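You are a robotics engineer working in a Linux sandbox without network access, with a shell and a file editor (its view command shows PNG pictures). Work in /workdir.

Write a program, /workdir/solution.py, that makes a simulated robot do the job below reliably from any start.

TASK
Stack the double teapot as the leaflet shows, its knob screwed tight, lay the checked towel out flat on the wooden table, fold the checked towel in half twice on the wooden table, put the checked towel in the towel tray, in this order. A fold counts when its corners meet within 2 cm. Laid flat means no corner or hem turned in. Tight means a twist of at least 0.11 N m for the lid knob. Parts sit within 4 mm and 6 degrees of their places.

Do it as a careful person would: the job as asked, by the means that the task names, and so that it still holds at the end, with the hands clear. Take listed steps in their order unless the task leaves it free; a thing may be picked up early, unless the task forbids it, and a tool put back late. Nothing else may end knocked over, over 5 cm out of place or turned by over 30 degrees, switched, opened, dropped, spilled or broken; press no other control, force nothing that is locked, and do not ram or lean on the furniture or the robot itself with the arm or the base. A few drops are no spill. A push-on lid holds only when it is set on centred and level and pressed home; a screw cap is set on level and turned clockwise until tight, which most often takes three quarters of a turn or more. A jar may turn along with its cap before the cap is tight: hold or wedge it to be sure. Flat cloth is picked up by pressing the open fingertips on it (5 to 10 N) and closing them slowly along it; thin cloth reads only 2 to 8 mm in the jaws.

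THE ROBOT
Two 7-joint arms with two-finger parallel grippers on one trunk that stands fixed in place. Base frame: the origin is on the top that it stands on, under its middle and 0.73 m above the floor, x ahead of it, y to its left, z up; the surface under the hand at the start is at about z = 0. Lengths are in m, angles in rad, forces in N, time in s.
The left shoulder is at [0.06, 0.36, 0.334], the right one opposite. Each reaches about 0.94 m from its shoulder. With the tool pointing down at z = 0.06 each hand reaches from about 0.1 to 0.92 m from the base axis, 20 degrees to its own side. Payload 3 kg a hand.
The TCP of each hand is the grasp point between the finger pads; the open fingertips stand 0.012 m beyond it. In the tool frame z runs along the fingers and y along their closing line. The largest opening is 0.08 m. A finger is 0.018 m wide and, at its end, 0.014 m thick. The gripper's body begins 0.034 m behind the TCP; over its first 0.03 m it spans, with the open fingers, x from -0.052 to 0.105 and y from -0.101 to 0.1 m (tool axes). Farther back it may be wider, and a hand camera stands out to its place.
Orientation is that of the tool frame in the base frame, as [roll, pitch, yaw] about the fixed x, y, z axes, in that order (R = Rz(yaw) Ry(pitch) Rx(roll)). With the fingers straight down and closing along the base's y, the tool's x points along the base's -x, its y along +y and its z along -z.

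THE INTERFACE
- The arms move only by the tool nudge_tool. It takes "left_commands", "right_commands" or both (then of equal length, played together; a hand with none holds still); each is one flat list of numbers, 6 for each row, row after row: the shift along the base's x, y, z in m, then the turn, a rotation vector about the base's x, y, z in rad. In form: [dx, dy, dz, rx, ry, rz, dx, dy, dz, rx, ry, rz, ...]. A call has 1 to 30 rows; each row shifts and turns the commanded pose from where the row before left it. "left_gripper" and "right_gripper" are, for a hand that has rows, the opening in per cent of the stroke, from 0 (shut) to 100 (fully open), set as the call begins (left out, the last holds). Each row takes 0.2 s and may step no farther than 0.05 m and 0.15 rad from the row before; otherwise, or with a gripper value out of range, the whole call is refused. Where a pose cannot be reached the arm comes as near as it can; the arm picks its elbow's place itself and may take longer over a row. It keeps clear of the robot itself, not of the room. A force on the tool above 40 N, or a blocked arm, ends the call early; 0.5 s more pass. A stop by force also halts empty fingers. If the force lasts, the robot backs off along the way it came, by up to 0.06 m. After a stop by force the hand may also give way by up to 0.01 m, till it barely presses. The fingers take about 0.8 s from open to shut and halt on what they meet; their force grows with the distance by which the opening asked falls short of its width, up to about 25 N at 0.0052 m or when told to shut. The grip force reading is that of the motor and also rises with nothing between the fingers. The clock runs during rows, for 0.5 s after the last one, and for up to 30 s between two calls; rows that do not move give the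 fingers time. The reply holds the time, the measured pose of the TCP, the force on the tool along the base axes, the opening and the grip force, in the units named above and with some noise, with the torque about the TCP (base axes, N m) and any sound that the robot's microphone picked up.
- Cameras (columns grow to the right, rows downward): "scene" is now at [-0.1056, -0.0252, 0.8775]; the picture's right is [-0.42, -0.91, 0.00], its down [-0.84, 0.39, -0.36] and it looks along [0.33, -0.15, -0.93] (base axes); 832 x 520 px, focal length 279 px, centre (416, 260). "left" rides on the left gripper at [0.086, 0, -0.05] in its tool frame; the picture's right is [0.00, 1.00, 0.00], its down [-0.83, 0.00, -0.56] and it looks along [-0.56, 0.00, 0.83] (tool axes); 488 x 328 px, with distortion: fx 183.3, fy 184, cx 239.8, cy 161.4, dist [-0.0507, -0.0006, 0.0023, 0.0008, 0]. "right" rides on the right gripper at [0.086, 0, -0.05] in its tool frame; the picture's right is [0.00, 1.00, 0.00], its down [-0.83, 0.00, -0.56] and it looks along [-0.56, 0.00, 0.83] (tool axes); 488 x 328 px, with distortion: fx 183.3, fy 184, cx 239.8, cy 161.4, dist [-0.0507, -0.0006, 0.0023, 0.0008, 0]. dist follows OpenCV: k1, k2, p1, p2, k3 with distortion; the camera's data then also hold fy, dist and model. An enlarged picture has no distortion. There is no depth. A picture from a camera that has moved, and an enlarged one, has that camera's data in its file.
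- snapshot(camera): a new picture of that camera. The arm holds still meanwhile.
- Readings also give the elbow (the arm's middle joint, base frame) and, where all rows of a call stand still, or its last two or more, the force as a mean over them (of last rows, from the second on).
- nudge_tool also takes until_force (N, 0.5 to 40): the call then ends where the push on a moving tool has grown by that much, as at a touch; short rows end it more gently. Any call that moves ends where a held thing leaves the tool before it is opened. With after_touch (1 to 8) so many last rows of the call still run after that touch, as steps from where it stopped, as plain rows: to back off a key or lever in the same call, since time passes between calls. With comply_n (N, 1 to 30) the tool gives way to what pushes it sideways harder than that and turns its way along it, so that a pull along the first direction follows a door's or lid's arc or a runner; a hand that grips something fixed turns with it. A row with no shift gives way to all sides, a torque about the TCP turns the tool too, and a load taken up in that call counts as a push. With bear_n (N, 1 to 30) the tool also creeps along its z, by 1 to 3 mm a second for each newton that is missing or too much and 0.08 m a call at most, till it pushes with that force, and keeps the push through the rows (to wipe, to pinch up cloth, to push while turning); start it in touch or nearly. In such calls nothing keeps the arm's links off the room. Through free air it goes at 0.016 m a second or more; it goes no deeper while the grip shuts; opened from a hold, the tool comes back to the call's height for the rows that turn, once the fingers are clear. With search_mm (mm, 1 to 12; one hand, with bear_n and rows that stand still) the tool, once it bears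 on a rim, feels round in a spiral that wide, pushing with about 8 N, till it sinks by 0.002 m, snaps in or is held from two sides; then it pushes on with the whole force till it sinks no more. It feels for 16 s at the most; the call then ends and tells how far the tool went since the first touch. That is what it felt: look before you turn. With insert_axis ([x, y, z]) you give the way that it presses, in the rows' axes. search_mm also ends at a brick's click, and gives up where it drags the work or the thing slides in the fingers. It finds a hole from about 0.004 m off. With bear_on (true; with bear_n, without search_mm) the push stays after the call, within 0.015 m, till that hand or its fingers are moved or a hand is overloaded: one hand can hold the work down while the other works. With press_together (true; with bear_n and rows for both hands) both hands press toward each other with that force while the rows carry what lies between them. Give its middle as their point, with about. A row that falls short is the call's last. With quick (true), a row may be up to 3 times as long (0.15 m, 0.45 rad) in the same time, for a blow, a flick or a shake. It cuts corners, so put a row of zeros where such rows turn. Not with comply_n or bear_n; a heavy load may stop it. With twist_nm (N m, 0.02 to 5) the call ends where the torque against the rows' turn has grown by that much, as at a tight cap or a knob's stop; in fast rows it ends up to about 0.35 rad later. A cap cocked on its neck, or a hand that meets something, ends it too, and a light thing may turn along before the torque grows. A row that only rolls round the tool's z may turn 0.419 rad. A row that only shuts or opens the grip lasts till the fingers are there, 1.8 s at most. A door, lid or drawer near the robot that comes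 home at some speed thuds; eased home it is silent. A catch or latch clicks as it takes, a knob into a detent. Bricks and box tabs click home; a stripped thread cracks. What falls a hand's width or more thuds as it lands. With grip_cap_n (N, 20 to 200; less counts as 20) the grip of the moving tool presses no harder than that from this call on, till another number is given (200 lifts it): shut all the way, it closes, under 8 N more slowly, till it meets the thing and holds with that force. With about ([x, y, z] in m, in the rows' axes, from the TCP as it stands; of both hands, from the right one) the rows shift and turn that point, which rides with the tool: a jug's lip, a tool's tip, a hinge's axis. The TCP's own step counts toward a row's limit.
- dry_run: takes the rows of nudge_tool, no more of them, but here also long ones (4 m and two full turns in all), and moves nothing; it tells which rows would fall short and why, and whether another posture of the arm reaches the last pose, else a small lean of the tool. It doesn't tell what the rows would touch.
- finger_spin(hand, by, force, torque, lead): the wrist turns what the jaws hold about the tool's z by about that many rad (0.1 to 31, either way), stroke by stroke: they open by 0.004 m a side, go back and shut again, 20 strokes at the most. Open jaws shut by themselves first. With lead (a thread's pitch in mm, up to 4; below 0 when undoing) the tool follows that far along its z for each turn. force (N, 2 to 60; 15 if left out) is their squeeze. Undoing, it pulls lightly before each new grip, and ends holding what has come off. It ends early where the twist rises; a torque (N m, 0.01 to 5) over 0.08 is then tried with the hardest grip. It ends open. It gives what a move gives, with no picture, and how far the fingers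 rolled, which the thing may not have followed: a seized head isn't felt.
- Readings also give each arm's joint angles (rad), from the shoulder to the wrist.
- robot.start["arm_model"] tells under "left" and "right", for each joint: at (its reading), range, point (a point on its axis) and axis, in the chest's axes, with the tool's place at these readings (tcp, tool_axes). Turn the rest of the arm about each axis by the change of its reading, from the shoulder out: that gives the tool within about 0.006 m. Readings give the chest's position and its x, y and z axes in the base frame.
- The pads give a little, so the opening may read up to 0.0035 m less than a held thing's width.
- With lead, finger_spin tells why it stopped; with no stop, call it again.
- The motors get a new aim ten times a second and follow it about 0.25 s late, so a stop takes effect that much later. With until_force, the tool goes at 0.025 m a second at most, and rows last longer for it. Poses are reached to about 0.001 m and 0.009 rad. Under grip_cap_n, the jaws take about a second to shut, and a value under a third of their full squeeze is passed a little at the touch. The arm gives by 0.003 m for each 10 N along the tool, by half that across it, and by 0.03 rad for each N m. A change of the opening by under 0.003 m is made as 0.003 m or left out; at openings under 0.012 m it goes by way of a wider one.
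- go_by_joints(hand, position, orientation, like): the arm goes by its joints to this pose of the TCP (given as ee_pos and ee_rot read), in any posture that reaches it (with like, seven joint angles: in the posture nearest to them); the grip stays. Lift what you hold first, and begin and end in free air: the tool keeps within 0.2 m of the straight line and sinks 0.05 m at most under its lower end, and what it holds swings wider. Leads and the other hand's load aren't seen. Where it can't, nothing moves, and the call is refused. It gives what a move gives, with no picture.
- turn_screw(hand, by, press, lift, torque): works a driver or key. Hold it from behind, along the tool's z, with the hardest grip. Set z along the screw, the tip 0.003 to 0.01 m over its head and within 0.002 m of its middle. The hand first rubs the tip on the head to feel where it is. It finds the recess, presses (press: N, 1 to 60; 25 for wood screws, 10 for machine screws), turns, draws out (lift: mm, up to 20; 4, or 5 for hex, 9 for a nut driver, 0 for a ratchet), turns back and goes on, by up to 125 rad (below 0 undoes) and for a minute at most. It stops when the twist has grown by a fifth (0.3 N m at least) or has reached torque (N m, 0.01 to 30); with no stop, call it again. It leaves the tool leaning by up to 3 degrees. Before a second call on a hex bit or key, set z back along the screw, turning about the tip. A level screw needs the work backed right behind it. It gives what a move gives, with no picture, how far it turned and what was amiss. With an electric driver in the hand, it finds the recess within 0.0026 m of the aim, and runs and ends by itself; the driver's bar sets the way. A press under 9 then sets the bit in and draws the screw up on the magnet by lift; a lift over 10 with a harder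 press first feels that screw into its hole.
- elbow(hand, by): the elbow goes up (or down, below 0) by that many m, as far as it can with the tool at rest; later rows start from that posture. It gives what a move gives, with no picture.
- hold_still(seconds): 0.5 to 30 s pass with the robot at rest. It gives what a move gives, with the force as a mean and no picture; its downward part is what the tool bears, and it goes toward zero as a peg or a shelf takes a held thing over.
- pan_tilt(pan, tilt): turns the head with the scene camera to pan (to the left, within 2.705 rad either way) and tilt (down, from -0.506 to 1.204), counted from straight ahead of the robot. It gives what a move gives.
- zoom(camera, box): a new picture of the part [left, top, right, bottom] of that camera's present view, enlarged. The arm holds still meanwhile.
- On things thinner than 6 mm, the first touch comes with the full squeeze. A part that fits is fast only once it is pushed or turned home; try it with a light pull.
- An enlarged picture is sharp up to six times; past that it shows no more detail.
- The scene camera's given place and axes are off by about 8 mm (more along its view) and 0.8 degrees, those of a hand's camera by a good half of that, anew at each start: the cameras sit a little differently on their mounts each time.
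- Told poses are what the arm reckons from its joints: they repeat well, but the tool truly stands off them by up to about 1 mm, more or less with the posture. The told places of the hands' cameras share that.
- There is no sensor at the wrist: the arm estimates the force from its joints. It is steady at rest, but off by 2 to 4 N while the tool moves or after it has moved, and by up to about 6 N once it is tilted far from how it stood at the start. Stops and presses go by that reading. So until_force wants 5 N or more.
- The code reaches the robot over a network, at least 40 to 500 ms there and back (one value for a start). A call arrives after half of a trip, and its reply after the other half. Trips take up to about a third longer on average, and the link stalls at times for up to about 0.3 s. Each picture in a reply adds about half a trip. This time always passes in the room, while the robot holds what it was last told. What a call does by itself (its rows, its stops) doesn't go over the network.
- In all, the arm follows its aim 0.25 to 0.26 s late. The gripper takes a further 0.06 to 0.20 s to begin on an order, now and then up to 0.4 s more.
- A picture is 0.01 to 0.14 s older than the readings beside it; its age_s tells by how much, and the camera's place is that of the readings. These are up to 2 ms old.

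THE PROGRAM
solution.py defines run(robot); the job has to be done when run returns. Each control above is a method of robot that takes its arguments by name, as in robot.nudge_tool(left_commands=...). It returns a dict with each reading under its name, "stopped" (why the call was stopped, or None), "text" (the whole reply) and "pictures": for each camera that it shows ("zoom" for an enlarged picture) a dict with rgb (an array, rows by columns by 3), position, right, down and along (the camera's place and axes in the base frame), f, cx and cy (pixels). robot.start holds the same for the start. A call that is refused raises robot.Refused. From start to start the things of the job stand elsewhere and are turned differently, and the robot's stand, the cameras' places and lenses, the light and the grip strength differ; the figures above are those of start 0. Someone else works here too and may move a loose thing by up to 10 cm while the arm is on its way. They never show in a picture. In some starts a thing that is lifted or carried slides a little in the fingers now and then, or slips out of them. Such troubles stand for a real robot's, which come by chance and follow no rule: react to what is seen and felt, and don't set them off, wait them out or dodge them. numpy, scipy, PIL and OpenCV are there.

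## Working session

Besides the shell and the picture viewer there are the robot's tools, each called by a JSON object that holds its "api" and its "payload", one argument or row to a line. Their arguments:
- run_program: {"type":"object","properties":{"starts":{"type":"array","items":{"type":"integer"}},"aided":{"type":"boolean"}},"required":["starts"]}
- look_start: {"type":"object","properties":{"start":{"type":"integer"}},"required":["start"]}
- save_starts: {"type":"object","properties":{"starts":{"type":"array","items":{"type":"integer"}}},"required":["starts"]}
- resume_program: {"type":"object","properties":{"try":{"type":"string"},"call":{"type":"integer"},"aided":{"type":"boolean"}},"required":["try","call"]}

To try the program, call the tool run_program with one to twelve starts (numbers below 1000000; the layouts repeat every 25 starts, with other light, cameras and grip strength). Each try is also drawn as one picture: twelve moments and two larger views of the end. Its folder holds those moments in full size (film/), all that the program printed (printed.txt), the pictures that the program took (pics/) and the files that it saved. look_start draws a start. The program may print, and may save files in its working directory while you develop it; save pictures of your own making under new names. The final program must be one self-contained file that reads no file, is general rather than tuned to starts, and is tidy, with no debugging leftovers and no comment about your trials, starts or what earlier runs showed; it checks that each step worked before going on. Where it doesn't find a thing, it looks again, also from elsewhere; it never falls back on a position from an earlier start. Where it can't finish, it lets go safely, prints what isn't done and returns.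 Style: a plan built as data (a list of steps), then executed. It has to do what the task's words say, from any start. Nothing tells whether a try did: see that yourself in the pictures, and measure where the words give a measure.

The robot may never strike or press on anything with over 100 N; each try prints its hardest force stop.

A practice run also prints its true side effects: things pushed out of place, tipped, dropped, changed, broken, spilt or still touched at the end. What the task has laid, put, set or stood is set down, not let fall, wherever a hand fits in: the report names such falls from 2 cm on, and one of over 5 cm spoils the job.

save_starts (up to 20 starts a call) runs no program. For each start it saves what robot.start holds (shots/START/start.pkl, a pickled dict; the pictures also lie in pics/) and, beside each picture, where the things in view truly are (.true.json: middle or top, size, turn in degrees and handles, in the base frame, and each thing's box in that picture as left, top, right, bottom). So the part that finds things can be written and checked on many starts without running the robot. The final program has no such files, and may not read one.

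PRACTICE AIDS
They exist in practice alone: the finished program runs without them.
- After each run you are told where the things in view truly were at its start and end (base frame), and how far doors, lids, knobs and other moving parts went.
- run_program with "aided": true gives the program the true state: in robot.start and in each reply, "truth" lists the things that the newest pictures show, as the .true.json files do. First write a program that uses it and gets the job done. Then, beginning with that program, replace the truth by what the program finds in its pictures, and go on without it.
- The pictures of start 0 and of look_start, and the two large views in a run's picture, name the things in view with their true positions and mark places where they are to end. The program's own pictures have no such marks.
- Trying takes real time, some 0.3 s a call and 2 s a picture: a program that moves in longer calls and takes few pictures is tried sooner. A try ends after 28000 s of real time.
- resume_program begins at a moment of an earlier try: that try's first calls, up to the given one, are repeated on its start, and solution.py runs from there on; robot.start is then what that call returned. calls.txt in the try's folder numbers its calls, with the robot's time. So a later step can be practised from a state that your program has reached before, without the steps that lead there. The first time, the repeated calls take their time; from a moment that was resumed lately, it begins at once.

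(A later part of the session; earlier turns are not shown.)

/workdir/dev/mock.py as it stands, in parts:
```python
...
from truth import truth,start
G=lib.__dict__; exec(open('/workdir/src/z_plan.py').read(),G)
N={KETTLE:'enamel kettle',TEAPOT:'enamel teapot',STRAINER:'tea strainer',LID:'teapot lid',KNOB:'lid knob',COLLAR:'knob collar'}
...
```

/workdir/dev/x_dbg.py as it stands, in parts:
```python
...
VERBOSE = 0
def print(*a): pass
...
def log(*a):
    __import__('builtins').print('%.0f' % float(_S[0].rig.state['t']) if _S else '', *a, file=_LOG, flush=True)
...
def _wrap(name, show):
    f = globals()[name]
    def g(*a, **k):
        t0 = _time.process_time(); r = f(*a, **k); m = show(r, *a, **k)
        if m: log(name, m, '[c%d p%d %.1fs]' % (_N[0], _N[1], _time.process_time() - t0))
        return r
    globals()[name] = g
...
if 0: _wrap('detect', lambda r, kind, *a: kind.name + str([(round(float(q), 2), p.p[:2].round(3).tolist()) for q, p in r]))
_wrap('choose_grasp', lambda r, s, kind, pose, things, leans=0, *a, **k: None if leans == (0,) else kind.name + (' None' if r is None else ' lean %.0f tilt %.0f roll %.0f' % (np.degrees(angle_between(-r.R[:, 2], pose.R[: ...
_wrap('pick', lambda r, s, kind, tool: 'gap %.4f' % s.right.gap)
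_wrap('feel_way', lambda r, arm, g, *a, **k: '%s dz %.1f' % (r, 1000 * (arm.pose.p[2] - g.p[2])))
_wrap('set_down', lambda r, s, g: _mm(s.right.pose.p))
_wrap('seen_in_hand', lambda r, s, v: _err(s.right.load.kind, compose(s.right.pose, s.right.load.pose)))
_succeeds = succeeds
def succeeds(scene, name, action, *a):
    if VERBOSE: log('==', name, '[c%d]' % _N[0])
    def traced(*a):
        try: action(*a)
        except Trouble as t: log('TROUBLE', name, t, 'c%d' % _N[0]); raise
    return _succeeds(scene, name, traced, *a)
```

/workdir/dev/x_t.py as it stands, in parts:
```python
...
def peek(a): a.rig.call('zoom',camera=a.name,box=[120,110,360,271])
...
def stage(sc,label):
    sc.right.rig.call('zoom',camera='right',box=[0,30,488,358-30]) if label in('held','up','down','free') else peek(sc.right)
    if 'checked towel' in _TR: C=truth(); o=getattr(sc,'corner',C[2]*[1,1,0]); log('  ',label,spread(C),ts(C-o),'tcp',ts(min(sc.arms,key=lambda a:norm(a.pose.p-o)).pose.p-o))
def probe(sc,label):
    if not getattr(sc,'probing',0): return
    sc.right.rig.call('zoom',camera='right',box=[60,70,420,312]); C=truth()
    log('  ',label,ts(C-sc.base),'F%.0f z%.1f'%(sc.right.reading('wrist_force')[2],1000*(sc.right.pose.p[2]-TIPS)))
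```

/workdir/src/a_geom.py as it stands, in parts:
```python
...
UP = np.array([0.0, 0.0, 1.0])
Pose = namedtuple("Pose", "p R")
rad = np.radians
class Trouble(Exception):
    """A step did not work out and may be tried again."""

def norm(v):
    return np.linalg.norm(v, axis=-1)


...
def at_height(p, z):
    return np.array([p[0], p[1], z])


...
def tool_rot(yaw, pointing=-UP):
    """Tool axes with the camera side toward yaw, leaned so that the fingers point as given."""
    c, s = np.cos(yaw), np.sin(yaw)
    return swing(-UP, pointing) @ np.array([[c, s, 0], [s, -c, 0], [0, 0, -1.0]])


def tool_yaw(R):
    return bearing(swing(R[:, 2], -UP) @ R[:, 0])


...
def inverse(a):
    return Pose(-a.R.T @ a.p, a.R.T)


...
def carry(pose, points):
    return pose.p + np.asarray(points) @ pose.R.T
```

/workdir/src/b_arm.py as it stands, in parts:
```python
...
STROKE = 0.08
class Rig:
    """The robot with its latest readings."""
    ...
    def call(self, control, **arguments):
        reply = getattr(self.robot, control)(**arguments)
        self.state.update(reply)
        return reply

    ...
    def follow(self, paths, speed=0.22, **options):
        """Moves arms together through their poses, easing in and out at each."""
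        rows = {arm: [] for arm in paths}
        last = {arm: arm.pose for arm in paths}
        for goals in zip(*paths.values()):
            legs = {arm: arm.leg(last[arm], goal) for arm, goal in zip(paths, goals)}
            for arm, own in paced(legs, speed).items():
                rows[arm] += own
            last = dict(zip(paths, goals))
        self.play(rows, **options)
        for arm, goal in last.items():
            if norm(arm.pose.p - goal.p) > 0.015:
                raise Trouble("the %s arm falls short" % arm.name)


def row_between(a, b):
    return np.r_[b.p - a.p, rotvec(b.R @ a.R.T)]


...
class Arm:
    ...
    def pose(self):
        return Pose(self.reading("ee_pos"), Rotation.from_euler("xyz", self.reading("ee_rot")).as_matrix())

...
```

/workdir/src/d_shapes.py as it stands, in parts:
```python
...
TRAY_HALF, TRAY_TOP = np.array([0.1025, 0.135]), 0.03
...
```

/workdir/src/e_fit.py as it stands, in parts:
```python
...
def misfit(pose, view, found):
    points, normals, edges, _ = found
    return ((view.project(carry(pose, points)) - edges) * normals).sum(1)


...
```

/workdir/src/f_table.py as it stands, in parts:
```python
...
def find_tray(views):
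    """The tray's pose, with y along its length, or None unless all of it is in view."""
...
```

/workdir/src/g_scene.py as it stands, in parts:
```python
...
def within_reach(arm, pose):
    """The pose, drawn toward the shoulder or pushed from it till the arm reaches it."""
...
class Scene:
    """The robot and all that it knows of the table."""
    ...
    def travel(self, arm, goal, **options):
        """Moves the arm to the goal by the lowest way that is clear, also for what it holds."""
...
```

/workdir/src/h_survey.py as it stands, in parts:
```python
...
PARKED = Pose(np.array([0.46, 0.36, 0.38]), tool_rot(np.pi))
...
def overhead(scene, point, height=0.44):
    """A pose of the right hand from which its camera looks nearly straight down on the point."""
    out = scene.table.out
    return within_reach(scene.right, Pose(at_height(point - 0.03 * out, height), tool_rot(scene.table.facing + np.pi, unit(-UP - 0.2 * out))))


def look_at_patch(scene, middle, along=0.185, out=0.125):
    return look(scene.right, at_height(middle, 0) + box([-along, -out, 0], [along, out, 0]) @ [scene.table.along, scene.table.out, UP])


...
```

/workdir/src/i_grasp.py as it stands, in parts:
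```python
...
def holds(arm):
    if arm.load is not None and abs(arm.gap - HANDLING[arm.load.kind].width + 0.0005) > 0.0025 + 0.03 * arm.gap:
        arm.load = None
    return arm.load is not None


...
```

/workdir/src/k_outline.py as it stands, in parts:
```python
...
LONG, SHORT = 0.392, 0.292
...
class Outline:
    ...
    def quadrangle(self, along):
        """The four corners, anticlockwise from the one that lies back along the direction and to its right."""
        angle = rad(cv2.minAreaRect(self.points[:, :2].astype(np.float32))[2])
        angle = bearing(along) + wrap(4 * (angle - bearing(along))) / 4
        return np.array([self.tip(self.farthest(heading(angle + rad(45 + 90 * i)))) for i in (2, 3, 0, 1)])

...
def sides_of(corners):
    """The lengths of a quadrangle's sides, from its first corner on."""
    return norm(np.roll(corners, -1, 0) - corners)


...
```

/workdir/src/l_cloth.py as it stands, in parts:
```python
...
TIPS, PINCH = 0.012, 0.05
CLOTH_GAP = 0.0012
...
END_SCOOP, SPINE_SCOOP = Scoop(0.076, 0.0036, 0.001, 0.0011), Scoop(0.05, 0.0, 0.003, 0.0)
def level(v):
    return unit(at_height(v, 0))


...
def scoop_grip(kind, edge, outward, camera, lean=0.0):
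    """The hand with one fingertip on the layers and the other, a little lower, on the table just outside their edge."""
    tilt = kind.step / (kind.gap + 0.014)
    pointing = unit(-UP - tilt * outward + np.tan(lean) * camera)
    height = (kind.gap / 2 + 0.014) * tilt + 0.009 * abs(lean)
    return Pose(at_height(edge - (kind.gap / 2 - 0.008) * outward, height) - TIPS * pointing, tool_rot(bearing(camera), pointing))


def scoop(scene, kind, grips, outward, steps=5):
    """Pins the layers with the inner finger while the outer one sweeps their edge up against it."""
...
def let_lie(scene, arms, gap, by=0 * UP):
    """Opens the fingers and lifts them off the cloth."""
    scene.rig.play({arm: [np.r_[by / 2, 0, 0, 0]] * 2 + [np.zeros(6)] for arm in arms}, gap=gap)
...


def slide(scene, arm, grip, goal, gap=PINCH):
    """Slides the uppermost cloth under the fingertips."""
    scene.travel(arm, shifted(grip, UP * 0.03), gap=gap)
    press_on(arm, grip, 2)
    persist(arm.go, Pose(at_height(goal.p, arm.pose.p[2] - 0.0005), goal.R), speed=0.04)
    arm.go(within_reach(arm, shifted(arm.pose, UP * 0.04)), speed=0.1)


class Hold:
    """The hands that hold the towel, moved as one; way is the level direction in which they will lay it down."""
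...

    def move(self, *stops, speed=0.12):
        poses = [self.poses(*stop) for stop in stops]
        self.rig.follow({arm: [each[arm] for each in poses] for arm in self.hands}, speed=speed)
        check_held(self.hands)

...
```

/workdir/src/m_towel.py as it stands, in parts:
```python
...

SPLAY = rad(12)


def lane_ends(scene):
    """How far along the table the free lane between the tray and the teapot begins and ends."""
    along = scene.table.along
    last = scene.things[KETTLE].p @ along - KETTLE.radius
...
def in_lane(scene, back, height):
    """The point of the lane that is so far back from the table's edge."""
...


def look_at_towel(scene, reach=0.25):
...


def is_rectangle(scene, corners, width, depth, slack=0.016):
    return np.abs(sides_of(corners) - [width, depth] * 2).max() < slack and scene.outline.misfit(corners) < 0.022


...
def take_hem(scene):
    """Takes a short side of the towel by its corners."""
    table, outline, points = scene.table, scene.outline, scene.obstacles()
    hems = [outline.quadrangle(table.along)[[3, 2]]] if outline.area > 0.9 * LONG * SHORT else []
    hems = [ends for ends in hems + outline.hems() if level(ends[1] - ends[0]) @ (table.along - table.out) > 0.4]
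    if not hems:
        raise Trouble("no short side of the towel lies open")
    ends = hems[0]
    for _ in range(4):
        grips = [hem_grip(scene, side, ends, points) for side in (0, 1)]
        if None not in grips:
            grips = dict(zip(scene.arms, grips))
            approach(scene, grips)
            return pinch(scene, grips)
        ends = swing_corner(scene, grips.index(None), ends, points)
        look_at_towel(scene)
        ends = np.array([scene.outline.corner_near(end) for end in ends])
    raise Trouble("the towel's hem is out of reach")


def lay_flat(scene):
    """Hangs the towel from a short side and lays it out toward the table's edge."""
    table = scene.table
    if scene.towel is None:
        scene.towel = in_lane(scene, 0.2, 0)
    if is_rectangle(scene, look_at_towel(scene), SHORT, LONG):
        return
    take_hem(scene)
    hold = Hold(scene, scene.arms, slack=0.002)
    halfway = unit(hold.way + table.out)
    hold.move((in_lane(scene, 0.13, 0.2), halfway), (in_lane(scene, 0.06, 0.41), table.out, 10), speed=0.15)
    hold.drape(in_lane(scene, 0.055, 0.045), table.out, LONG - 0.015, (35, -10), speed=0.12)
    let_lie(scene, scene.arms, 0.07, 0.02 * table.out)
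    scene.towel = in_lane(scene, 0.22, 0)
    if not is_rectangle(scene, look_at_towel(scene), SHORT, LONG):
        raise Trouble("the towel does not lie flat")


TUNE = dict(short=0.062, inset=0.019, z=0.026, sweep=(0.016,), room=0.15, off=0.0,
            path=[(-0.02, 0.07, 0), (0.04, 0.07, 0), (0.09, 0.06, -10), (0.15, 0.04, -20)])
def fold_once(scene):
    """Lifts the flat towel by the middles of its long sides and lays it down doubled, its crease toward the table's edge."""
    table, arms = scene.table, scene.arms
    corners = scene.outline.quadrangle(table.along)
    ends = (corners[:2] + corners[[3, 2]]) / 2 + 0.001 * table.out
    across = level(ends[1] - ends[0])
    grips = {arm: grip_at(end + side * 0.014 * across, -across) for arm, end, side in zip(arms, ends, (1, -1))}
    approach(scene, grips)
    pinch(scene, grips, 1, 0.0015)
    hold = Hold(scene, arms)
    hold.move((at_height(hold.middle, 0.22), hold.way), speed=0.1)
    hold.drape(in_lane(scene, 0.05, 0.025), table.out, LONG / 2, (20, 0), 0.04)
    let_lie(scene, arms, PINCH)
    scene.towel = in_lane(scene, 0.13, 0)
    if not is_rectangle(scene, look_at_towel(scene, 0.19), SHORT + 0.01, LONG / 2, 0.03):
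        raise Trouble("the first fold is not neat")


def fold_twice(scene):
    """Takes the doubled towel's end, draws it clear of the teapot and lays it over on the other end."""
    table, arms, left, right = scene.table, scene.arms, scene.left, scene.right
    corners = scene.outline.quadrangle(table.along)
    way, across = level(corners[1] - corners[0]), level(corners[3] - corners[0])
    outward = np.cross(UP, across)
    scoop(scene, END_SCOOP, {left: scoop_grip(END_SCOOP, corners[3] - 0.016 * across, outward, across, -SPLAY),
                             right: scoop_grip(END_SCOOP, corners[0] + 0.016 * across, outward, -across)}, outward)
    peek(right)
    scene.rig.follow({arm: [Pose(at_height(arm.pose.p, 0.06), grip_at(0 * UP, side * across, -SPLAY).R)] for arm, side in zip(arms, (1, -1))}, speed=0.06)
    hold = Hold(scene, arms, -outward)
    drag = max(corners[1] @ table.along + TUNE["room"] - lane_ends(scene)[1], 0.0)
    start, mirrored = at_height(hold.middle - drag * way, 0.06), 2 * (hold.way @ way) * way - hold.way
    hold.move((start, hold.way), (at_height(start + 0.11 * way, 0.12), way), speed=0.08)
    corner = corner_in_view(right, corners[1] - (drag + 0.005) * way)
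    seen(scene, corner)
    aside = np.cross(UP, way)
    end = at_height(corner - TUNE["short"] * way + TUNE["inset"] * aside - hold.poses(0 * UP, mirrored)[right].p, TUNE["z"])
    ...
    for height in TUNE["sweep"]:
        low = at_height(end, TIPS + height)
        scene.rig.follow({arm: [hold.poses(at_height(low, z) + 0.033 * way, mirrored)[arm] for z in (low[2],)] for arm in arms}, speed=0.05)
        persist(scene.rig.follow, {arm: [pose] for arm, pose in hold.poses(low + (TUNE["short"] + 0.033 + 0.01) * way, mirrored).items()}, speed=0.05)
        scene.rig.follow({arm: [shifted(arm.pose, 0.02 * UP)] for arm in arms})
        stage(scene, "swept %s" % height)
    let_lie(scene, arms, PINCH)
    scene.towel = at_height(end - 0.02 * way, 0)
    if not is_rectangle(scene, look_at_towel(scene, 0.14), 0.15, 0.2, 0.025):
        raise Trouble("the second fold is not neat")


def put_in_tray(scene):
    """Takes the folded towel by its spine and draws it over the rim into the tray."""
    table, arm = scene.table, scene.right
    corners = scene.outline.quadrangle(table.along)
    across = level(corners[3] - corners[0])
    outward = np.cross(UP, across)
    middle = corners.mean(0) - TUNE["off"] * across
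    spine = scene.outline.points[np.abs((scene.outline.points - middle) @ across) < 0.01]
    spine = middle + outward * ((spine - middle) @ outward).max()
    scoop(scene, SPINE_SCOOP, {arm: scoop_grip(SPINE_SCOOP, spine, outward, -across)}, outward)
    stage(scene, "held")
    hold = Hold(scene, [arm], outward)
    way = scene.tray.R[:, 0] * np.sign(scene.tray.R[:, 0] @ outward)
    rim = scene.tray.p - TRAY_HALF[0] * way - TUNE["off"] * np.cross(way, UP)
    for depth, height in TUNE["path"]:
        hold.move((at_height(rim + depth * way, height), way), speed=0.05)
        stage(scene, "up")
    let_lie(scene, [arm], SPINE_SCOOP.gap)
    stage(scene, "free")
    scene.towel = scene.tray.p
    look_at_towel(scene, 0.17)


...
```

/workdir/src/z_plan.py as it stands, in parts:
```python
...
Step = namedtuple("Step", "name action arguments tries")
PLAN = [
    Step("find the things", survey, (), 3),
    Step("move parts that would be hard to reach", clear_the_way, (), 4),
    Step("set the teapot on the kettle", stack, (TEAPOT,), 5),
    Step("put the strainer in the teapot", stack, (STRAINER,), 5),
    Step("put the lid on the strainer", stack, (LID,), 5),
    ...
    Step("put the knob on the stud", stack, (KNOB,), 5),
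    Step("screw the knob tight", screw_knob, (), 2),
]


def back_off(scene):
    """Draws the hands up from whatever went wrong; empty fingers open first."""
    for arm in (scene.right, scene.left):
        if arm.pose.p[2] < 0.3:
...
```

```bash
cd /workdir; python - <<'E'
import re
def sub(f,a,b,n=1):
    s=open(f).read(); assert a in s,(f,a); open(f,'w').write(s.replace(a,b,n))
sub('src/a_geom.py','''def norm(v):''','''class Undone(Trouble):
    """What an earlier step achieved no longer holds."""


def norm(v):''')
sub('src/b_arm.py','''def row_between(a, b):''','''    def allows(self, paths):
        """Asks the robot whether its arms could go through these poses."""
        rows = {arm.name + "_commands": np.ravel([row_between(a, b) for a, b in zip([arm.pose] + poses, poses)]).tolist()
                for arm, poses in paths.items()}
        return not any("fall short" in key for key in self.robot.dry_run(**rows))


def row_between(a, b):''')
sub('src/b_arm.py','''% arm.name)


    def allows''','''% arm.name)

    def allows''')
sub('src/l_cloth.py','''    def move(self, *stops, speed=0.12):
        poses = [self.poses(*stop) for stop in stops]
        self.rig.follow({arm: [each[arm] for each in poses] for arm in self.hands}, speed=speed)
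''','''    def paths(self, stops):
        return {arm: [self.poses(*stop)[arm] for stop in stops] for arm in self.hands}

    def move(self, *stops, speed=0.12):
        self.rig.follow(self.paths(stops), speed=speed)
''')
sub('src/l_cloth.py','''def slide(scene''','''def put_down(scene):
    """Lays down whatever the fingers still have of the towel, so that it trails behind them."""
    table, arms = scene.table, [arm for arm in scene.arms if arm.load is None and CLOTH_GAP <= arm.gap < 0.014]
    if arms:
        run = max(min(min(table.edge - 0.05 - arm.pose.p @ table.out, arm.pose.p[2] - 0.04) for arm in arms), 0)
        goals = {arm: Pose(at_height(arm.pose.p + run * table.out, min(arm.pose.p[2], 0.04)), tool_rot(tool_yaw(arm.pose.R))) for arm in arms}
        scene.rig.follow({arm: [within_reach(arm, goal)] for arm, goal in goals.items()}, speed=0.1)
        let_lie(scene, arms, PINCH)


def slide(scene''')
s=open('src/m_towel.py').read()
a=s.index('def put_in_tray'); b=s.index('def probe')
s=s[:a]+'''def find_the_tray(scene):
    """Measures the tray's place from above."""
    table = scene.table
    scene.travel(scene.left, PARKED, gap=STROKE)
    expected = in_lane(scene, 0.2, 0) - 0.31 * table.along if scene.tray is None else scene.tray.p
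    for along, out in ((0.04, 0.02), (0.12, 0.06), (0.2, -0.05)):
        scene.travel(scene.right, overhead(scene, expected + along * table.along + out * table.out, 0.42), gap=STROKE)
        tray = find_tray([look_at_patch(scene, expected, 0.26, 0.26)])
        if tray is not None:
            scene.tray = tray
            return
    raise Trouble("the tray is not in view")


def put_in_tray(scene):
    """Takes the folded towel by its spine and draws it over the rim into the tray."""
    arm, corners = scene.right, expect(scene, QUARTERED)
    across = level(corners[3] - corners[0])
    outward = np.cross(UP, across)
    middle = corners.mean(0) - TUNE["off"] * across
    spine = scene.outline.points[np.abs((scene.outline.points - middle) @ across) < 0.01]
    spine = middle + outward * ((spine - middle) @ outward).max()
    find_the_tray(scene)
    scoop(scene, SPINE_SCOOP, {arm: scoop_grip(SPINE_SCOOP, spine, outward, -across)}, outward)
    stage(scene, "held")
    hold = Hold(scene, [arm], outward)
    way = scene.tray.R[:, 0] * np.sign(scene.tray.R[:, 0] @ outward)
    rim = scene.tray.p - TRAY_HALF[0] * way - (TUNE["off"] - 0.01) * np.cross(way, UP)

    def stop(depth, height, lean=0):
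        return at_height(rim + depth * way, height), way, lean

    hold.move(stop(-0.05, 0.03), stop(-0.02, 0.07), stop(0.04, 0.07), speed=0.05)
    stage(scene, "up")
    for depth, lean in ((0.145, 0), (0.14, -15), (0.135, -25), (0.128, -30)):
        stops = [stop(0.095, 0.06, lean / 2), stop(depth, 0.03 - 0.0006 * lean, lean), stop(depth, 0.1, lean)]
        if scene.rig.allows(hold.paths(stops)):
            break
    hold.move(*stops[:2], speed=0.05)
    let_lie(scene, [arm], 0.04)
    stage(scene, "free")
    scene.towel = scene.tray.p
    look_at_towel(scene, 0.17)
    if (np.abs(carry(inverse(scene.tray), scene.outline.points)[:, :2]) > TRAY_HALF + 0.005).any():
        raise Trouble("the towel is not wholly in the tray")


'''+s[b:]
s=s.replace('''def is_rectangle(scene, corners, width, depth, slack=0.016):
    return np.abs(sides_of(corners) - [width, depth] * 2).max() < slack and scene.outline.misfit(corners) < 0.022
''','''def lies(scene, form):
    """Whether the towel, as last seen, has this form."""
    corners = scene.outline.quadrangle(scene.table.along)
    return np.abs(sides_of(corners) - [form.width, form.depth] * 2).max() < form.slack and scene.outline.misfit(corners) < 0.022


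def expect(scene, form):
    """The corners of the towel, which an earlier step should have given this form."""
    if scene.outline is None:
        look_at_towel(scene)
    if not lies(scene, form):
        raise Undone("the towel is not " + form.name)
    return scene.outline.quadrangle(scene.table.along)


def confirm(scene, form):
    look_at_towel(scene, 0.07 + max(form.width, form.depth) * 0.45)
    if not lies(scene, form):
        raise Trouble("the towel is not " + form.name)
''')
s=s.replace('''SPLAY = rad(12)
''','''SPLAY = rad(12)
Form = namedtuple("Form", "name width depth slack")
SPREAD = Form("lying flat", SHORT, LONG, 0.016)
HALVED = Form("neatly folded once", SHORT + 0.01, LONG / 2, 0.03)
QUARTERED = Form("neatly folded twice", 0.15, 0.2, 0.025)
''')
s=s.replace('''    if is_rectangle(scene, look_at_towel(scene), SHORT, LONG):
        return
''','''    look_at_towel(scene)
    if lies(scene, SPREAD):
        return
''')
s=s.replace('''    if not is_rectangle(scene, look_at_towel(scene), SHORT, LONG):
        raise Trouble("the towel does not lie flat")
''','''    confirm(scene, SPREAD)
''')
s=s.replace('''    if not is_rectangle(scene, look_at_towel(scene, 0.19), SHORT + 0.01, LONG / 2, 0.03):
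        raise Trouble("the first fold is not neat")
''','''    confirm(scene, HALVED)
''')
s=s.replace('''    if not is_rectangle(scene, look_at_towel(scene, 0.14), 0.15, 0.2, 0.025):
        raise Trouble("the second fold is not neat")
''','''    confirm(scene, QUARTERED)
''')
s=s.replace('''    table, arms = scene.table, scene.arms
    corners = scene.outline.quadrangle(table.along)
''','''    table, arms, corners = scene.table, scene.arms, expect(scene, SPREAD)
''')
s=s.replace('''    corners = scene.outline.quadrangle(table.along)
    way, across''','''    corners = expect(scene, HALVED)
    way, across''')
s=re.sub(r'TUNE = dict\(.*?\]\)\n','TUNE = dict(short=0.059, inset=0.019, z=0.026, sweep=(0.016,), room=0.15, off=0.025)\n',s,flags=re.S)
s=s.replace('''    peek(right)\n''','')
open('src/m_towel.py','w').write(s)
s=open('src/z_plan.py').read()
s=s.replace('''    Step("screw the knob tight", screw_knob, (), 2),
''','''    Step("screw the knob tight", screw_knob, (), 2),
    Step("find the tray", find_the_tray, (), 2),
    Step("lay the towel out flat", lay_flat, (), 6),
    Step("fold the towel once", fold_once, (), 6),
    Step("fold the towel again", fold_twice, (), 6),
    Step("put the towel in the tray", put_in_tray, (), 4),
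''')
a=s.index('def succeeds')
s=s[:a]+'''def trouble_with(scene, name, action, *arguments):
    """Runs an action; gives what went wrong, or None."""
    try:
        action(scene, *arguments)
    except (Trouble, scene.rig.robot.Refused) as trouble:
        print("%s: %s" % (name, trouble))
        return trouble
    return None


def carry_out(scene, plan):
    """Works through the steps, repeating those that fail or come undone; gives the steps that are left."""
    index, failures = 0, [0] * len(plan)
    while index < len(plan) and failures[index] < plan[index].tries:
        step = plan[index]
        trouble = trouble_with(scene, step.name, step.action, *step.arguments)
        if trouble is None:
            index += 1
        elif isinstance(trouble, Undone):
            index -= 1
        else:
            failures[index] += 1
            scene.outline = None
            for remedy in (put_down, back_off):
                trouble_with(scene, "backing off", remedy)
    return plan[index:]


def run(robot):
    scene = Scene(robot)
    left = carry_out(scene, PLAN)
    trouble_with(scene, "letting go", let_go)
    print("Not done: " + "; ".join(step.name for step in left) if left else "The job is done.")
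'''
open('src/z_plan.py','w').write(s)
s=open('dev/x_dbg.py').read()
a=s.index('_succeeds = succeeds')
s=s[:a]+'''_trouble_with = trouble_with
def trouble_with(scene, name, action, *a):
    t0 = _N[0]; t = _trouble_with(scene, name, action, *a)
    if t is not None: log('TROUBLE', name[:22], '|', str(t)[:90], 'c%d-%d' % (t0, _N[0]))
    elif name not in ('backing off', 'letting go'): _OK.append('%s c%d' % (name.split()[2 if name.startswith('put the') or name.startswith('set') else 0], _N[0])); _done(scene, name)
    return t
_OK = []
def _done(scene, name):
    if name.startswith('screw') or name.endswith('the tray'): log('ok', *_OK); _OK.clear()
_allows = Rig.allows
def _traced_allows(self, paths): _N[0] += 1; return _allows(self, paths)
Rig.allows = _traced_allows
'''
for w in ("choose_grasp","pick","feel_way","set_down","seen_in_hand"): s=s.replace("\n_wrap('%s'"%w,"\nif VERBOSE: _wrap('%s'"%w)
open('dev/x_dbg.py','w').write(s)
s=open('dev/x_t.py').read()
s=s.replace('''    sc.right.rig.call('zoom',camera='right',box=[0,30,488,358-30]) if label in('held','up','down','free') else peek(sc.right)
''','''    if label not in STAGES: return
    sc.right.rig.call('zoom',camera='right',box=[0,30,488,358-30]) if label in('held','up','down','free') else peek(sc.right)
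''')+"STAGES=('held',)\n"
open('dev/x_t.py','w').write(s)
open('dev/x_e.py','w').write('')
E
grep -n "FLAT\b" src/e_fit.py | head -2; ./mx; cat dev/gen.py | head -30; grep -n "succeeds" dev/*.py | cut -c1-100
```

```text
110:FREE, LEVEL, FLAT = ((0.01, 0.01, rise, tip, tip, 1e-4) for rise, tip in ((0.004, 0.3), (0.004, 0.001), (0.00005, 0.001)))
"""writes dev/x_state.py: true layouts and the mounts measured in earlier runs"""
import glob,json,re,sys,os; sys.path.insert(0,'/workdir/dev')
from truth import truth,start
W={}
for n in range(25):
    T=truth(n); t=T['towel tray']; k=T['enamel kettle']; b=T['drying board']; l=T['teapot leaflet']; w=T['wooden table']
    W[n]=dict(table=w['top'][:2]+[w['yaw']],tray=t.get('top',t.get('centre'))[:2]+[t['yaw']],kettle=k['centre'][:2]+[k['yaw']],board=b['centre'][:2]+[b['yaw']],leaflet=l['centre'][:2]+[l['yaw']])
M={}
for f in sorted(glob.glob('/workdir/runs/*/mount.json')): M[int(re.search(r'start(\d+)',f)[1])]=json.load(open(f))
open('/workdir/dev/x_state.py','w').write('\n_W=%r\n_M=%r\n'%(W,M))
```

{"api": "run_program", "payload": {
  "starts": [50,52,57,58,60,69],
  "aided": true
}}

```text
start 50: the program ran to its end; ended at 516 s after 283 calls; force stops 0; side effects: none; picture: runs/091_start50/film.png
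truly, at the start (base frame, m): enamel kettle middle [0.559, -0.315, 0.06], turned 45.0 degrees; enamel teapot middle [0.643, -0.446, 0.05], turned 45.0 degrees; tea strainer middle [0.757, -0.478, 0.028], turned 127.0 degrees; teapot lid middle [0.852, -0.378, 0.02], turned 0.0 degrees; knob collar middle [0.612, -0.112, 0.004], turned 166.0 degrees; lid knob middle [0.751, -0.333, 0.02], turned -158.0 degrees; checked towel middle [0.356, -0.076, 0.01], its own corners [[0.54, -0.034, 0.001], [0.321, 0.109, 0.019], [0.355, -0.083, 0.014], [0.387, -0.279, 0.002]], 59% lying open; wooden table top [0.265, -0.251, 0.0], turned 135.0 degrees; towel tray top [0.182, 0.142, 0.004], turned 123.0 degrees; teapot leaflet middle [0.471, -0.629, 0.133], turned 139.0 degrees; drying board middle [0.622, -0.339, 0.005], turned 135.0 degrees
truly, at the end (base frame, m): enamel kettle middle [0.559, -0.315, 0.06], turned 45.0 degrees; enamel teapot middle [0.562, -0.313, 0.142], turned 45.0 degrees; tea strainer middle [0.559, -0.315, 0.167], turned -51.0 degrees; teapot lid middle [0.558, -0.316, 0.207], turned -93.0 degrees; knob collar middle [0.559, -0.315, 0.213], turned 46.0 degrees; lid knob middle [0.558, -0.316, 0.227], turned 106.0 degrees; checked towel middle [0.189, 0.147, 0.009], its own corners [[0.128, 0.055, 0.01], [0.152, 0.034, 0.008], [0.141, 0.035, 0.006], [0.144, 0.046, 0.005]], 27% lying open; wooden table top [0.265, -0.251, 0.0], turned 135.0 degrees; towel tray top [0.182, 0.142, 0.004], turned 123.0 degrees; towel tray middle [0.182, 0.142, 0.015], turned 123.0 degrees

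start 52: the program ran to its end; ended at 41 s after 22 calls; force stops 0; side effects: none; picture: runs/091_start52/film.png
truly, at the start (base frame, m): enamel kettle middle [0.396, -0.524, 0.06], turned 0.0 degrees; enamel teapot middle [0.365, -0.676, 0.05], turned 0.0 degrees; tea strainer middle [0.519, -0.755, 0.032], turned 6.0 degrees; teapot lid middle [0.598, -0.668, 0.026], turned 81.0 degrees; knob collar middle [0.569, -0.51, 0.014], turned -161.0 degrees; lid knob middle [0.58, -0.424, 0.01], turned 43.0 degrees; checked towel middle [0.437, -0.214, 0.01], its own corners [[0.56, -0.355, 0.001], [0.588, -0.083, 0.001], [0.429, -0.217, 0.013], [0.272, -0.336, 0.002]], 59% lying open; wooden table top [0.21, -0.265, 0.0], turned 90.0 degrees; towel tray top [0.352, 0.113, 0.004], turned 65.0 degrees; drying board middle [0.425, -0.586, 0.005], turned 90.0 degrees; teapot leaflet middle [0.091, -0.705, 0.133], turned 93.0 degrees; towel tray middle [0.352, 0.113, 0.015], turned 65.0 degrees
truly, at the end (base frame, m): enamel kettle middle [0.396, -0.524, 0.06], turned 0.0 degrees; enamel teapot middle [0.365, -0.676, 0.05], turned 0.0 degrees; tea strainer middle [0.519, -0.755, 0.032], turned 6.0 degrees; teapot lid middle [0.598, -0.668, 0.026], turned 81.0 degrees; knob collar middle [0.569, -0.51, 0.014], turned -161.0 degrees; lid knob middle [0.58, -0.424, 0.01], turned 43.0 degrees; checked towel middle [0.437, -0.214, 0.01], its own corners [[0.56, -0.355, 0.001], [0.588, -0.083, 0.001], [0.429, -0.217, 0.013], [0.272, -0.336, 0.002]], 59% lying open; wooden table top [0.21, -0.265, 0.0], turned 90.0 degrees; towel tray top [0.352, 0.113, 0.004], turned 65.0 degrees; drying board middle [0.425, -0.586, 0.005], turned 90.0 degrees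; teapot leaflet middle [0.091, -0.705, 0.133], turned 93.0 degrees

start 57: the program ran to its end; ended at 499 s after 315 calls; force stops 0; side effects: none; picture: runs/091_start57/film.png
truly, at the start (base frame, m): enamel kettle middle [0.559, -0.315, 0.06], turned 45.0 degrees; enamel teapot middle [0.687, -0.496, 0.048], turned -45.0 degrees; tea strainer middle [0.789, -0.452, 0.028], turned -60.0 degrees; teapot lid middle [0.733, -0.237, 0.03], turned 41.0 degrees; knob collar middle [0.534, -0.108, 0.004], turned -45.0 degrees; lid knob middle [0.559, -0.172, 0.01], turned 62.0 degrees; checked towel middle [0.38, -0.057, 0.01], its own corners [[0.567, -0.04, 0.001], [0.365, 0.138, 0.014], [0.378, -0.066, 0.013], [0.383, -0.262, 0.002]], 60% lying open; wooden table top [0.265, -0.251, 0.0], turned 135.0 degrees; towel tray top [0.191, 0.112, 0.004], turned 135.0 degrees; teapot leaflet middle [0.475, -0.657, 0.133], turned 127.0 degrees; drying board middle [0.622, -0.339, 0.005], turned 135.0 degrees
truly, at the end (base frame, m): enamel kettle middle [0.559, -0.315, 0.06], turned 45.0 degrees; enamel teapot middle [0.562, -0.313, 0.142], turned 45.0 degrees; tea strainer middle [0.558, -0.315, 0.167], turned -84.0 degrees; teapot lid middle [0.558, -0.316, 0.207], turned -92.0 degrees; knob collar middle [0.557, -0.316, 0.213], turned -171.0 degrees; lid knob middle [0.558, -0.316, 0.227], turned -70.0 degrees; checked towel middle [0.429, -0.041, 0.005], its own corners [[0.402, -0.153, 0.012], [0.422, -0.159, 0.003], [0.392, -0.153, 0.002], [0.392, -0.145, 0.001]], 27% lying open; wooden table top [0.265, -0.251, 0.0], turned 135.0 degrees; towel tray top [0.187, 0.117, 0.004], turned 134.0 degrees

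start 58: the program ran to its end; ended at 569 s after 310 calls; force stops 0; side effects: none; picture: runs/091_start58/film.png
truly, at the start (base frame, m): enamel kettle middle [0.559, -0.315, 0.06], turned 45.0 degrees; enamel teapot middle [0.643, -0.446, 0.05], turned 45.0 degrees; tea strainer middle [0.796, -0.44, 0.028], turned -114.0 degrees; teapot lid middle [0.777, -0.231, 0.021], turned -125.0 degrees; knob collar middle [0.536, -0.085, 0.005], turned 112.0 degrees; checked towel middle [0.393, -0.059, 0.01], its own corners [[0.577, -0.021, 0.001], [0.353, 0.137, 0.001], [0.391, -0.066, 0.012], [0.418, -0.262, 0.002]], 59% lying open; wooden table top [0.265, -0.251, 0.0], turned 135.0 degrees; towel tray top [0.192, 0.142, 0.004], turned 139.0 degrees; teapot leaflet middle [0.46, -0.613, 0.133], turned 139.0 degrees; drying board middle [0.622, -0.339, 0.005], turned 135.0 degrees
truly, at the end (base frame, m): enamel kettle middle [0.559, -0.315, 0.06], turned 45.0 degrees; enamel teapot middle [0.56, -0.313, 0.142], turned 45.0 degrees; tea strainer middle [0.557, -0.316, 0.167], turned 45.0 degrees; teapot lid middle [0.556, -0.316, 0.207], turned 128.0 degrees; knob collar middle [0.556, -0.316, 0.213], turned 5.0 degrees; lid knob middle [0.556, -0.316, 0.227], turned 35.0 degrees; checked towel middle [0.423, -0.109, 0.003], its own corners [[0.401, 0.14, 0.001], [0.203, -0.199, 0.001], [0.45, -0.34, 0.025], [0.579, -0.065, 0.001]], 91% lying open; wooden table top [0.265, -0.251, 0.0], turned 135.0 degrees; towel tray top [0.192, 0.142, 0.004], turned 139.0 degrees

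start 60: the program ran to its end; ended at 43 s after 22 calls; force stops 0; side effects: none; picture: runs/091_start60/film.png
truly, at the start (base frame, m): enamel kettle middle [0.372, -0.518, 0.06], turned 0.0 degrees; enamel teapot middle [0.339, -0.67, 0.05], turned 0.0 degrees; tea strainer middle [0.419, -0.772, 0.028], turned -91.0 degrees; teapot lid middle [0.502, -0.679, 0.03], turned 175.0 degrees; knob collar middle [0.549, -0.342, 0.004], turned -88.0 degrees; lid knob middle [0.525, -0.57, 0.02], turned -174.0 degrees; checked towel middle [0.348, -0.243, 0.01], its own corners [[0.512, -0.335, 0.001], [0.447, -0.069, 0.001], [0.344, -0.247, 0.013], [0.234, -0.414, 0.002]], 60% lying open; wooden table top [0.21, -0.265, 0.0], turned 90.0 degrees; towel tray top [0.362, 0.058, 0.004], turned 86.0 degrees; drying board middle [0.4, -0.58, 0.005], turned 90.0 degrees; teapot leaflet middle [0.109, -0.71, 0.133], turned 86.0 degrees; towel tray middle [0.362, 0.058, 0.015], turned 86.0 degrees
truly, at the end (base frame, m): enamel kettle middle [0.372, -0.518, 0.06], turned 0.0 degrees; enamel teapot middle [0.339, -0.67, 0.05], turned 0.0 degrees; tea strainer middle [0.419, -0.772, 0.028], turned -91.0 degrees; teapot lid middle [0.502, -0.679, 0.03], turned 175.0 degrees; knob collar middle [0.549, -0.342, 0.004], turned -88.0 degrees; lid knob middle [0.525, -0.57, 0.02], turned -174.0 degrees; checked towel middle [0.348, -0.243, 0.01], its own corners [[0.512, -0.335, 0.001], [0.447, -0.069, 0.001], [0.344, -0.247, 0.013], [0.234, -0.414, 0.002]], 60% lying open; wooden table top [0.21, -0.265, 0.0], turned 90.0 degrees; towel tray top [0.362, 0.058, 0.004], turned 86.0 degrees; drying board middle [0.4, -0.58, 0.005], turned 90.0 degrees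; teapot leaflet middle [0.109, -0.71, 0.133], turned 86.0 degrees

start 69: the program ran to its end; ended at 482 s after 285 calls; force stops 1, the hardest at 40 N; side effects: none; picture: runs/091_start69/film.png
truly, at the start (base frame, m): enamel kettle middle [0.598, -0.35, 0.06], turned 46.0 degrees; enamel teapot middle [0.751, -0.515, 0.047], turned -179.0 degrees; tea strainer middle [0.875, -0.355, 0.038], turned -76.0 degrees; teapot lid middle [0.755, -0.302, 0.03], turned 136.0 degrees; knob collar middle [0.527, -0.145, 0.004], turned 67.0 degrees; lid knob middle [0.586, -0.122, 0.01], turned 48.0 degrees; checked towel middle [0.331, -0.089, 0.01], its own corners [[0.519, -0.092, 0.001], [0.334, 0.111, 0.001], [0.328, -0.097, 0.013], [0.313, -0.294, 0.002]], 59% lying open; wooden table top [0.265, -0.251, 0.0], turned 135.0 degrees; towel tray top [0.151, 0.179, 0.004], turned 141.0 degrees; drying board middle [0.663, -0.372, 0.005], turned 136.0 degrees; teapot leaflet middle [0.48, -0.653, 0.133], turned 128.0 degrees
truly, at the end (base frame, m): enamel kettle middle [0.598, -0.35, 0.06], turned 48.0 degrees; enamel teapot middle [0.602, -0.347, 0.142], turned 46.0 degrees; tea strainer middle [0.598, -0.35, 0.167], turned 68.0 degrees; teapot lid middle [0.597, -0.35, 0.207], turned -19.0 degrees; knob collar middle [0.597, -0.35, 0.213], turned -99.0 degrees; lid knob middle [0.597, -0.35, 0.227], turned -79.0 degrees; checked towel middle [0.481, -0.072, 0.005], its own corners [[0.467, -0.187, 0.013], [0.472, -0.191, 0.01], [0.453, -0.186, 0.002], [0.453, -0.175, 0.001]], 27% lying open; wooden table top [0.265, -0.251, 0.0], turned 135.0 degrees; towel tray top [0.151, 0.179, 0.004], turned 141.0 degrees; towel tray middle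 [0.151, 0.179, 0.015], turned 141.0 degrees
```

```bash
cd /workdir; ./lg 091 150
```

```text
-- 091_start50
51    call 27 in row 7 (right hand): the held thing left the tool; the commanded pose  ['heard: thuheard: thud'] [0.5813, -0.3886, 0.2208]
51 TROUBLE set the teapot on the  | stopped in row 7 (right hand): the held thing left the tool; the commanded pose is now the c16-27
313    call 185 in row 3 (right hand): the torque grew by the amount asked; the commande [] [0.5558, -0.3148, 0.2205]
318 ok find c16 move c16 teapot c52 strainer c73 lid c94 collar c115 knob c136 screw c188
322 ok find c191
350   pinch l 2.9 (F3 z0.0) r 2.9 (F2 z-0.1)
375   see 0.1118 [291 389 295 385] mis 13 c212 open 0.99 top 0.012 z [1 1]
398   pinch l 2.9 (F2 z0.3) r 2.6 (F2 z0.1)
419   see 0.0594 [302 203 305 199] mis 8 c230 F1 [-11,-1,-3] [-8,7,0] hem [1,-2,-2]
447   scoop l 5.5 (F1 z-0.2) r 5.9 (F2 z0.1)
453   corner [[-1,1,1],[-8,8,1]] held [[-1,-8,-5],[-2,-13,-5]]
474   see 0.0307 [145 207 150 206] mis 7 c258 F2 15 [[-3,3,5],[7,1,3],[-2,-6,2],[-9,3,1]] z24
496   scoop r 3.3 (F7 z3.3)
496    held 22 [[-7,3,5],[16,2,4],[7,-5,2],[0,3,1]] tcp [-92,85,24]
515   see 0.0303 [139 203 156 195] mis 15 c283 F2 31 [[-337,-48,10],[-305,-46,8],[-314,-53,6],[-319,-43,5]] z31
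515 ok lay c212 fold c230 fold c258 towel c283
-- 091_start52
24 TROUBLE move parts that would  | no place from which to look at the collar c16-16
36 TROUBLE move parts that would  | no place from which to look at the collar c18-18
38 TROUBLE move parts that would  | no place from which to look at the collar c20-20
41 TROUBLE move parts that would  | no place from which to look at the collar c22-22
-- 091_start57
69 TROUBLE put the strainer in th | the strainer is no longer where it was c37-43
279    call 184 in row 4 (right hand): the torque grew by the amount asked; the commande [] [0.5593, -0.3149, 0.2295]
282 ok find c16 move c16 teapot c37 strainer c72 lid c93 collar c114 knob c135 screw c187
287 ok find c190
307   pinch l 2.3 (F1 z0.2) r 2.6 (F2 z-0.1)
332   see 0.1141 [292 387 299 395] mis 11 c211 open 1.0 top 0.013 z [1 2]
354   pinch l 2.6 (F2 z0.5) r 2.6 (F2 z-0.1)
374   see 0.0600 [300 202 307 201] mis 8 c229 F1 [-9,-1,-2] [-6,6,0] hem [1,-2,-2]
389 TROUBLE fold the towel again | the fingers met something above the towel c229-237
400   see 0.0601 [299 204 307 202] mis 8 c244 F1 [-9,-1,-2] [-6,6,0] hem [1,-2,-2]
423 TROUBLE fold the towel again | the towel is not between the fingers c241-258
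424    call 259  ['left hand the arm can: row 2 (row 2: the arm would meet the other arm; short by 0.0 m and 0.105 rad)'] [0.3106, -0.0421, 0.0295]
429    call 263  ['right handthe arm can: row 2 (row 2: the arm would meet the other arm; short by 0.007 m and 0.0 rad)'] [0.3105, -0.0421, 0.0429]
429 TROUBLE backing off | the right arm falls short c261-263
436   see 0.0587 [299 204 284 204] mis 12 c266 F1 [-10,-3,-1] [-6,6,0] hem [2,-3,-3]
460   scoop l 3.4 (F4 z-0.1) r 4.2 (F1 z0.2)
465   corner [[-2,-2,4],[-7,4,2]] held [[0,-9,-8],[-1,-6,-4]]
484   see 0.0318 [159 185 142 211] mis 23 c294 F2 33 [[5,4,12],[23,14,3],[-2,-3,2],[-8,3,1]] z29
484 TROUBLE fold the towel again | the towel is not neatly folded twice c263-294
486   see 0.0317 [158 184 141 213] mis 24 c297 F2 33 [[5,4,12],[23,14,3],[-2,-3,2],[-8,3,1]] z29
486 TROUBLE fold the towel again | the towel is not neatly folded once c294-297
486 TROUBLE fold the towel once | the towel is not lying flat c297-297
488   see 0.0319 [158 184 141 211] mis 26 c300 F2 33 [[5,4,12],[23,14,3],[-2,-3,2],[-8,3,1]] z29
488 TROUBLE lay the towel out flat | no short side of the towel lies open c297-300
490   see 0.0318 [159 182 142 212] mis 25 c303 F2 33 [[5,4,12],[23,14,3],[-2,-3,2],[-8,3,1]] z29
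490 TROUBLE lay the towel out flat | no short side of the towel lies open c300-303
492   see 0.0318 [158 182 142 210] mis 25 c306 F2 33 [[5,4,12],[23,14,3],[-2,-3,2],[-8,3,1]] z29
492 TROUBLE lay the towel out flat | no short side of the towel lies open c303-306
494   see 0.0317 [158 183 142 212] mis 24 c309 F2 33 [[5,4,12],[23,14,3],[-2,-3,2],[-8,3,1]] z29
494 TROUBLE lay the towel out flat | no short side of the towel lies open c306-309
496   see 0.0318 [157 183 140 208] mis 26 c312 F2 33 [[5,4,12],[23,14,3],[-2,-3,2],[-8,3,1]] z29
496 TROUBLE lay the towel out flat | no short side of the towel lies open c309-312
498   see 0.0318 [160 182 141 210] mis 25 c315 F2 33 [[5,4,12],[23,14,3],[-2,-3,2],[-8,3,1]] z29
498 TROUBLE lay the towel out flat | no short side of the towel lies open c312-315
-- 091_start58
268    call 170 in row 2 (right hand): the torque grew by the amount asked; the commande [] [0.554, -0.3166, 0.2222]
272 ok find c16 move c16 teapot c37 strainer c58 lid c79 collar c100 knob c121 screw c173
277 ok find c176
291   slide [-42,0,0] 
319   pinch l 2.9 (F1 z0.1) r 8.6 (F3 z0.8)
344   see 0.1010 [290 327 293 385] mis 12 c205 open 0.89 top 0.031 z [1 2]
344 TROUBLE lay the towel out flat | the towel is not lying flat c176-205
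346   see 0.1010 [290 329 292 385] mis 12 c208 open 0.89 top 0.031 z [1 2]
364   pinch l 10.7 (F2 z-0.2) r 3.8 (F4 z-0.9)
388   see 0.1035 [296 328 303 392] mis 9 c226 open 0.91 top 0.035 z [1 1]
388 TROUBLE lay the towel out flat | the towel is not lying flat c205-226
391   see 0.1035 [296 326 304 392] mis 10 c229 open 0.91 top 0.035 z [1 1]
408   pinch l 2.5 (F1 z0.2) r 3.6 (F1 z-0.8)
434   see 0.0973 [279 313 309 388] mis 21 c247 open 0.86 top 0.03 z [2 1]
434 TROUBLE lay the towel out flat | the towel is not lying flat c226-247
436   see 0.0972 [278 312 310 388] mis 23 c250 open 0.86 top 0.03 z [2 1]
454   pinch l 2.1 (F4 z-0.2) r 3.4 (F4 z-0.7)
478   see 0.0972 [274 319 308 394] mis 21 c268 open 0.85 top 0.029 z [1 1]
478 TROUBLE lay the towel out flat | the towel is not lying flat c247-268
481   see 0.0972 [274 317 308 393] mis 21 c271 open 0.85 top 0.029 z [1 1]
498   pinch l 2.5 (F2 z-0.2) r 3.2 (F4 z-0.1)
524   see 0.1019 [288 333 304 391] mis 14 c289 open 0.89 top 0.03 z [1 1]
524 TROUBLE lay the towel out flat | the towel is not lying flat c268-289
526   see 0.1017 [286 331 304 390] mis 14 c292 open 0.89 top 0.03 z [1 1]
544   pinch l 2.5 (F2 z-0.1) r 3.4 (F2 z-0.4)
568   see 0.1040 [299 330 304 389] mis 12 c310 open 0.91 top 0.029 z [1 1]
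568 TROUBLE lay the towel out flat | the towel is not lying flat c289-310
-- 091_start60
24 TROUBLE move parts that would  | no place from which to look at the strainer c16-16
36 TROUBLE move parts that would  | no place from which to look at the strainer c18-18
39 TROUBLE move parts that would  | no place from which to look at the strainer c20-20
43 TROUBLE move parts that would  | no place from which to look at the strainer c22-22
-- 091_start69
128 TROUBLE put the lid on the str | the lid is no longer where it was c68-74
309    call 194 in row 2 (right hand): the torque grew by the amount asked; the commande [] [0.5996, -0.3496, 0.2309]
312 ok find c20 move c24 teapot c47 strainer c68 lid c103 collar c124 knob c145 screw c197
317 ok find c200
340    spike in row 1 (right hand 211
342   pinch l 2.9 (F2 z-0.1) r 2.9 (F2 z0.6)
366   see 0.1134 [292 392 298 386] mis 16 c222 open 1.0 top 0.01 z [1 1]
387   pinch l 2.6 (F5 z-0.1) r 2.9 (F5 z-0.1)
408   see 0.0596 [302 204 305 198] mis 9 c240 F1 [-11,1,-1] [-8,8,0] hem [1,-2,-2]
432   scoop l 3.8 (F2 z0.2) r 5.8 (F3 z-0.1)
437   corner [[-1,1,1],[-8,9,1]] held [[-1,-6,-11],[-2,-11,-8]]
457   see 0.0311 [149 183 142 210] mis 15 c268 F2 26 [[8,7,13],[14,8,10],[-3,-2,2],[-11,5,1]] z27
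461    call 270  ['right handthe arm can: row 8 (row 8: the arm would meet the other arm; short by 0.006 m and 0.0 rad)'] [0.2286, 0.1113, 0.4018]
461 TROUBLE put the towel in the t | the right arm falls short c268-270
464   see 0.0309 [149 184 141 208] mis 16 c273 F2 26 [[8,7,13],[14,8,10],[-3,-2,2],[-11,5,1]] z27
468    call 275  ['right handthe arm can: row 8 (row 8: the arm would meet the other arm; short by 0.007 m and 0.0 rad)'] [0.2301, 0.1074, 0.409]
468 TROUBLE put the towel in the t | the right arm falls short c270-275
471   see 0.0310 [148 187 142 210] mis 13 c278 F2 26 [[8,7,13],[14,8,10],[-3,-2,2],[-11,5,1]] z27
474    call 280  ['right handthe arm can: row 8 (row 8: the arm would meet the other arm; short by 0.005 m and 0.0 rad)'] [0.2287, 0.1087, 0.41]
474 TROUBLE put the towel in the t | the right arm falls short c275-280
478   see 0.0311 [150 185 142 210] mis 14 c283 F2 26 [[8,7,13],[14,8,10],[-3,-2,2],[-11,5,1]] z27
482    call 285  ['right handthe arm can: row 9 (row 9: the arm would meet the other arm; short by 0.037 m and 0.0 rad)'] [0.2209, 0.1154, 0.4116]
482 TROUBLE put the towel in the t | the right arm falls short c280-285
```

```bash
cd /workdir
for s in 50 57 58 69; do ls runs/091_start$s/pics | tail -22 | tr '\n' ' '; echo; done; grep -n "zoom" runs/091_start50/calls.txt | tail -8 | cut -c1-100
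```

```text
234_zoom.json 234_zoom.png 251_zoom.json 251_zoom.png 254_zoom.json 254_zoom.png 271_zoom.json 271_zoom.png 274_zoom.json 274_zoom.png 289_zoom.json 289_zoom.png 301_zoom.json 301_zoom.png 304_zoom.json 304_zoom.png 306_zoom.json 306_zoom.png 318_zoom.json 318_zoom.png 327_zoom.json 327_zoom.png 
306_zoom.json 306_zoom.png 309_zoom.json 309_zoom.png 324_zoom.json 324_zoom.png 336_zoom.json 336_zoom.png 339_zoom.json 339_zoom.png 342_zoom.json 342_zoom.png 345_zoom.json 345_zoom.png 348_zoom.json 348_zoom.png 351_zoom.json 351_zoom.png 354_zoom.json 354_zoom.png 357_zoom.json 357_zoom.png 
271_zoom.json 271_zoom.png 288_zoom.json 288_zoom.png 291_zoom.json 291_zoom.png 294_zoom.json 294_zoom.png 311_zoom.json 311_zoom.png 314_zoom.json 314_zoom.png 317_zoom.json 317_zoom.png 333_zoom.json 333_zoom.png 336_zoom.json 336_zoom.png 340_zoom.json 340_zoom.png 356_zoom.json 356_zoom.png 
236_zoom.json 236_zoom.png 240_zoom.json 240_zoom.png 258_zoom.json 258_zoom.png 261_zoom.json 261_zoom.png 278_zoom.json 278_zoom.png 281_zoom.json 281_zoom.png 296_zoom.json 296_zoom.png 308_zoom.json 308_zoom.png 313_zoom.json 313_zoom.png 318_zoom.json 318_zoom.png 323_zoom.json 323_zoom.png 
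230:230 419.3 s zoom
233:233 427.8 s zoom
247:247 453.2 s zoom
258:258 474.7 s zoom
261:261 478.4 s zoom
263:263 481.8 s zoom
274:274 495.8 s zoom
283:283 515.6 s zoom
```

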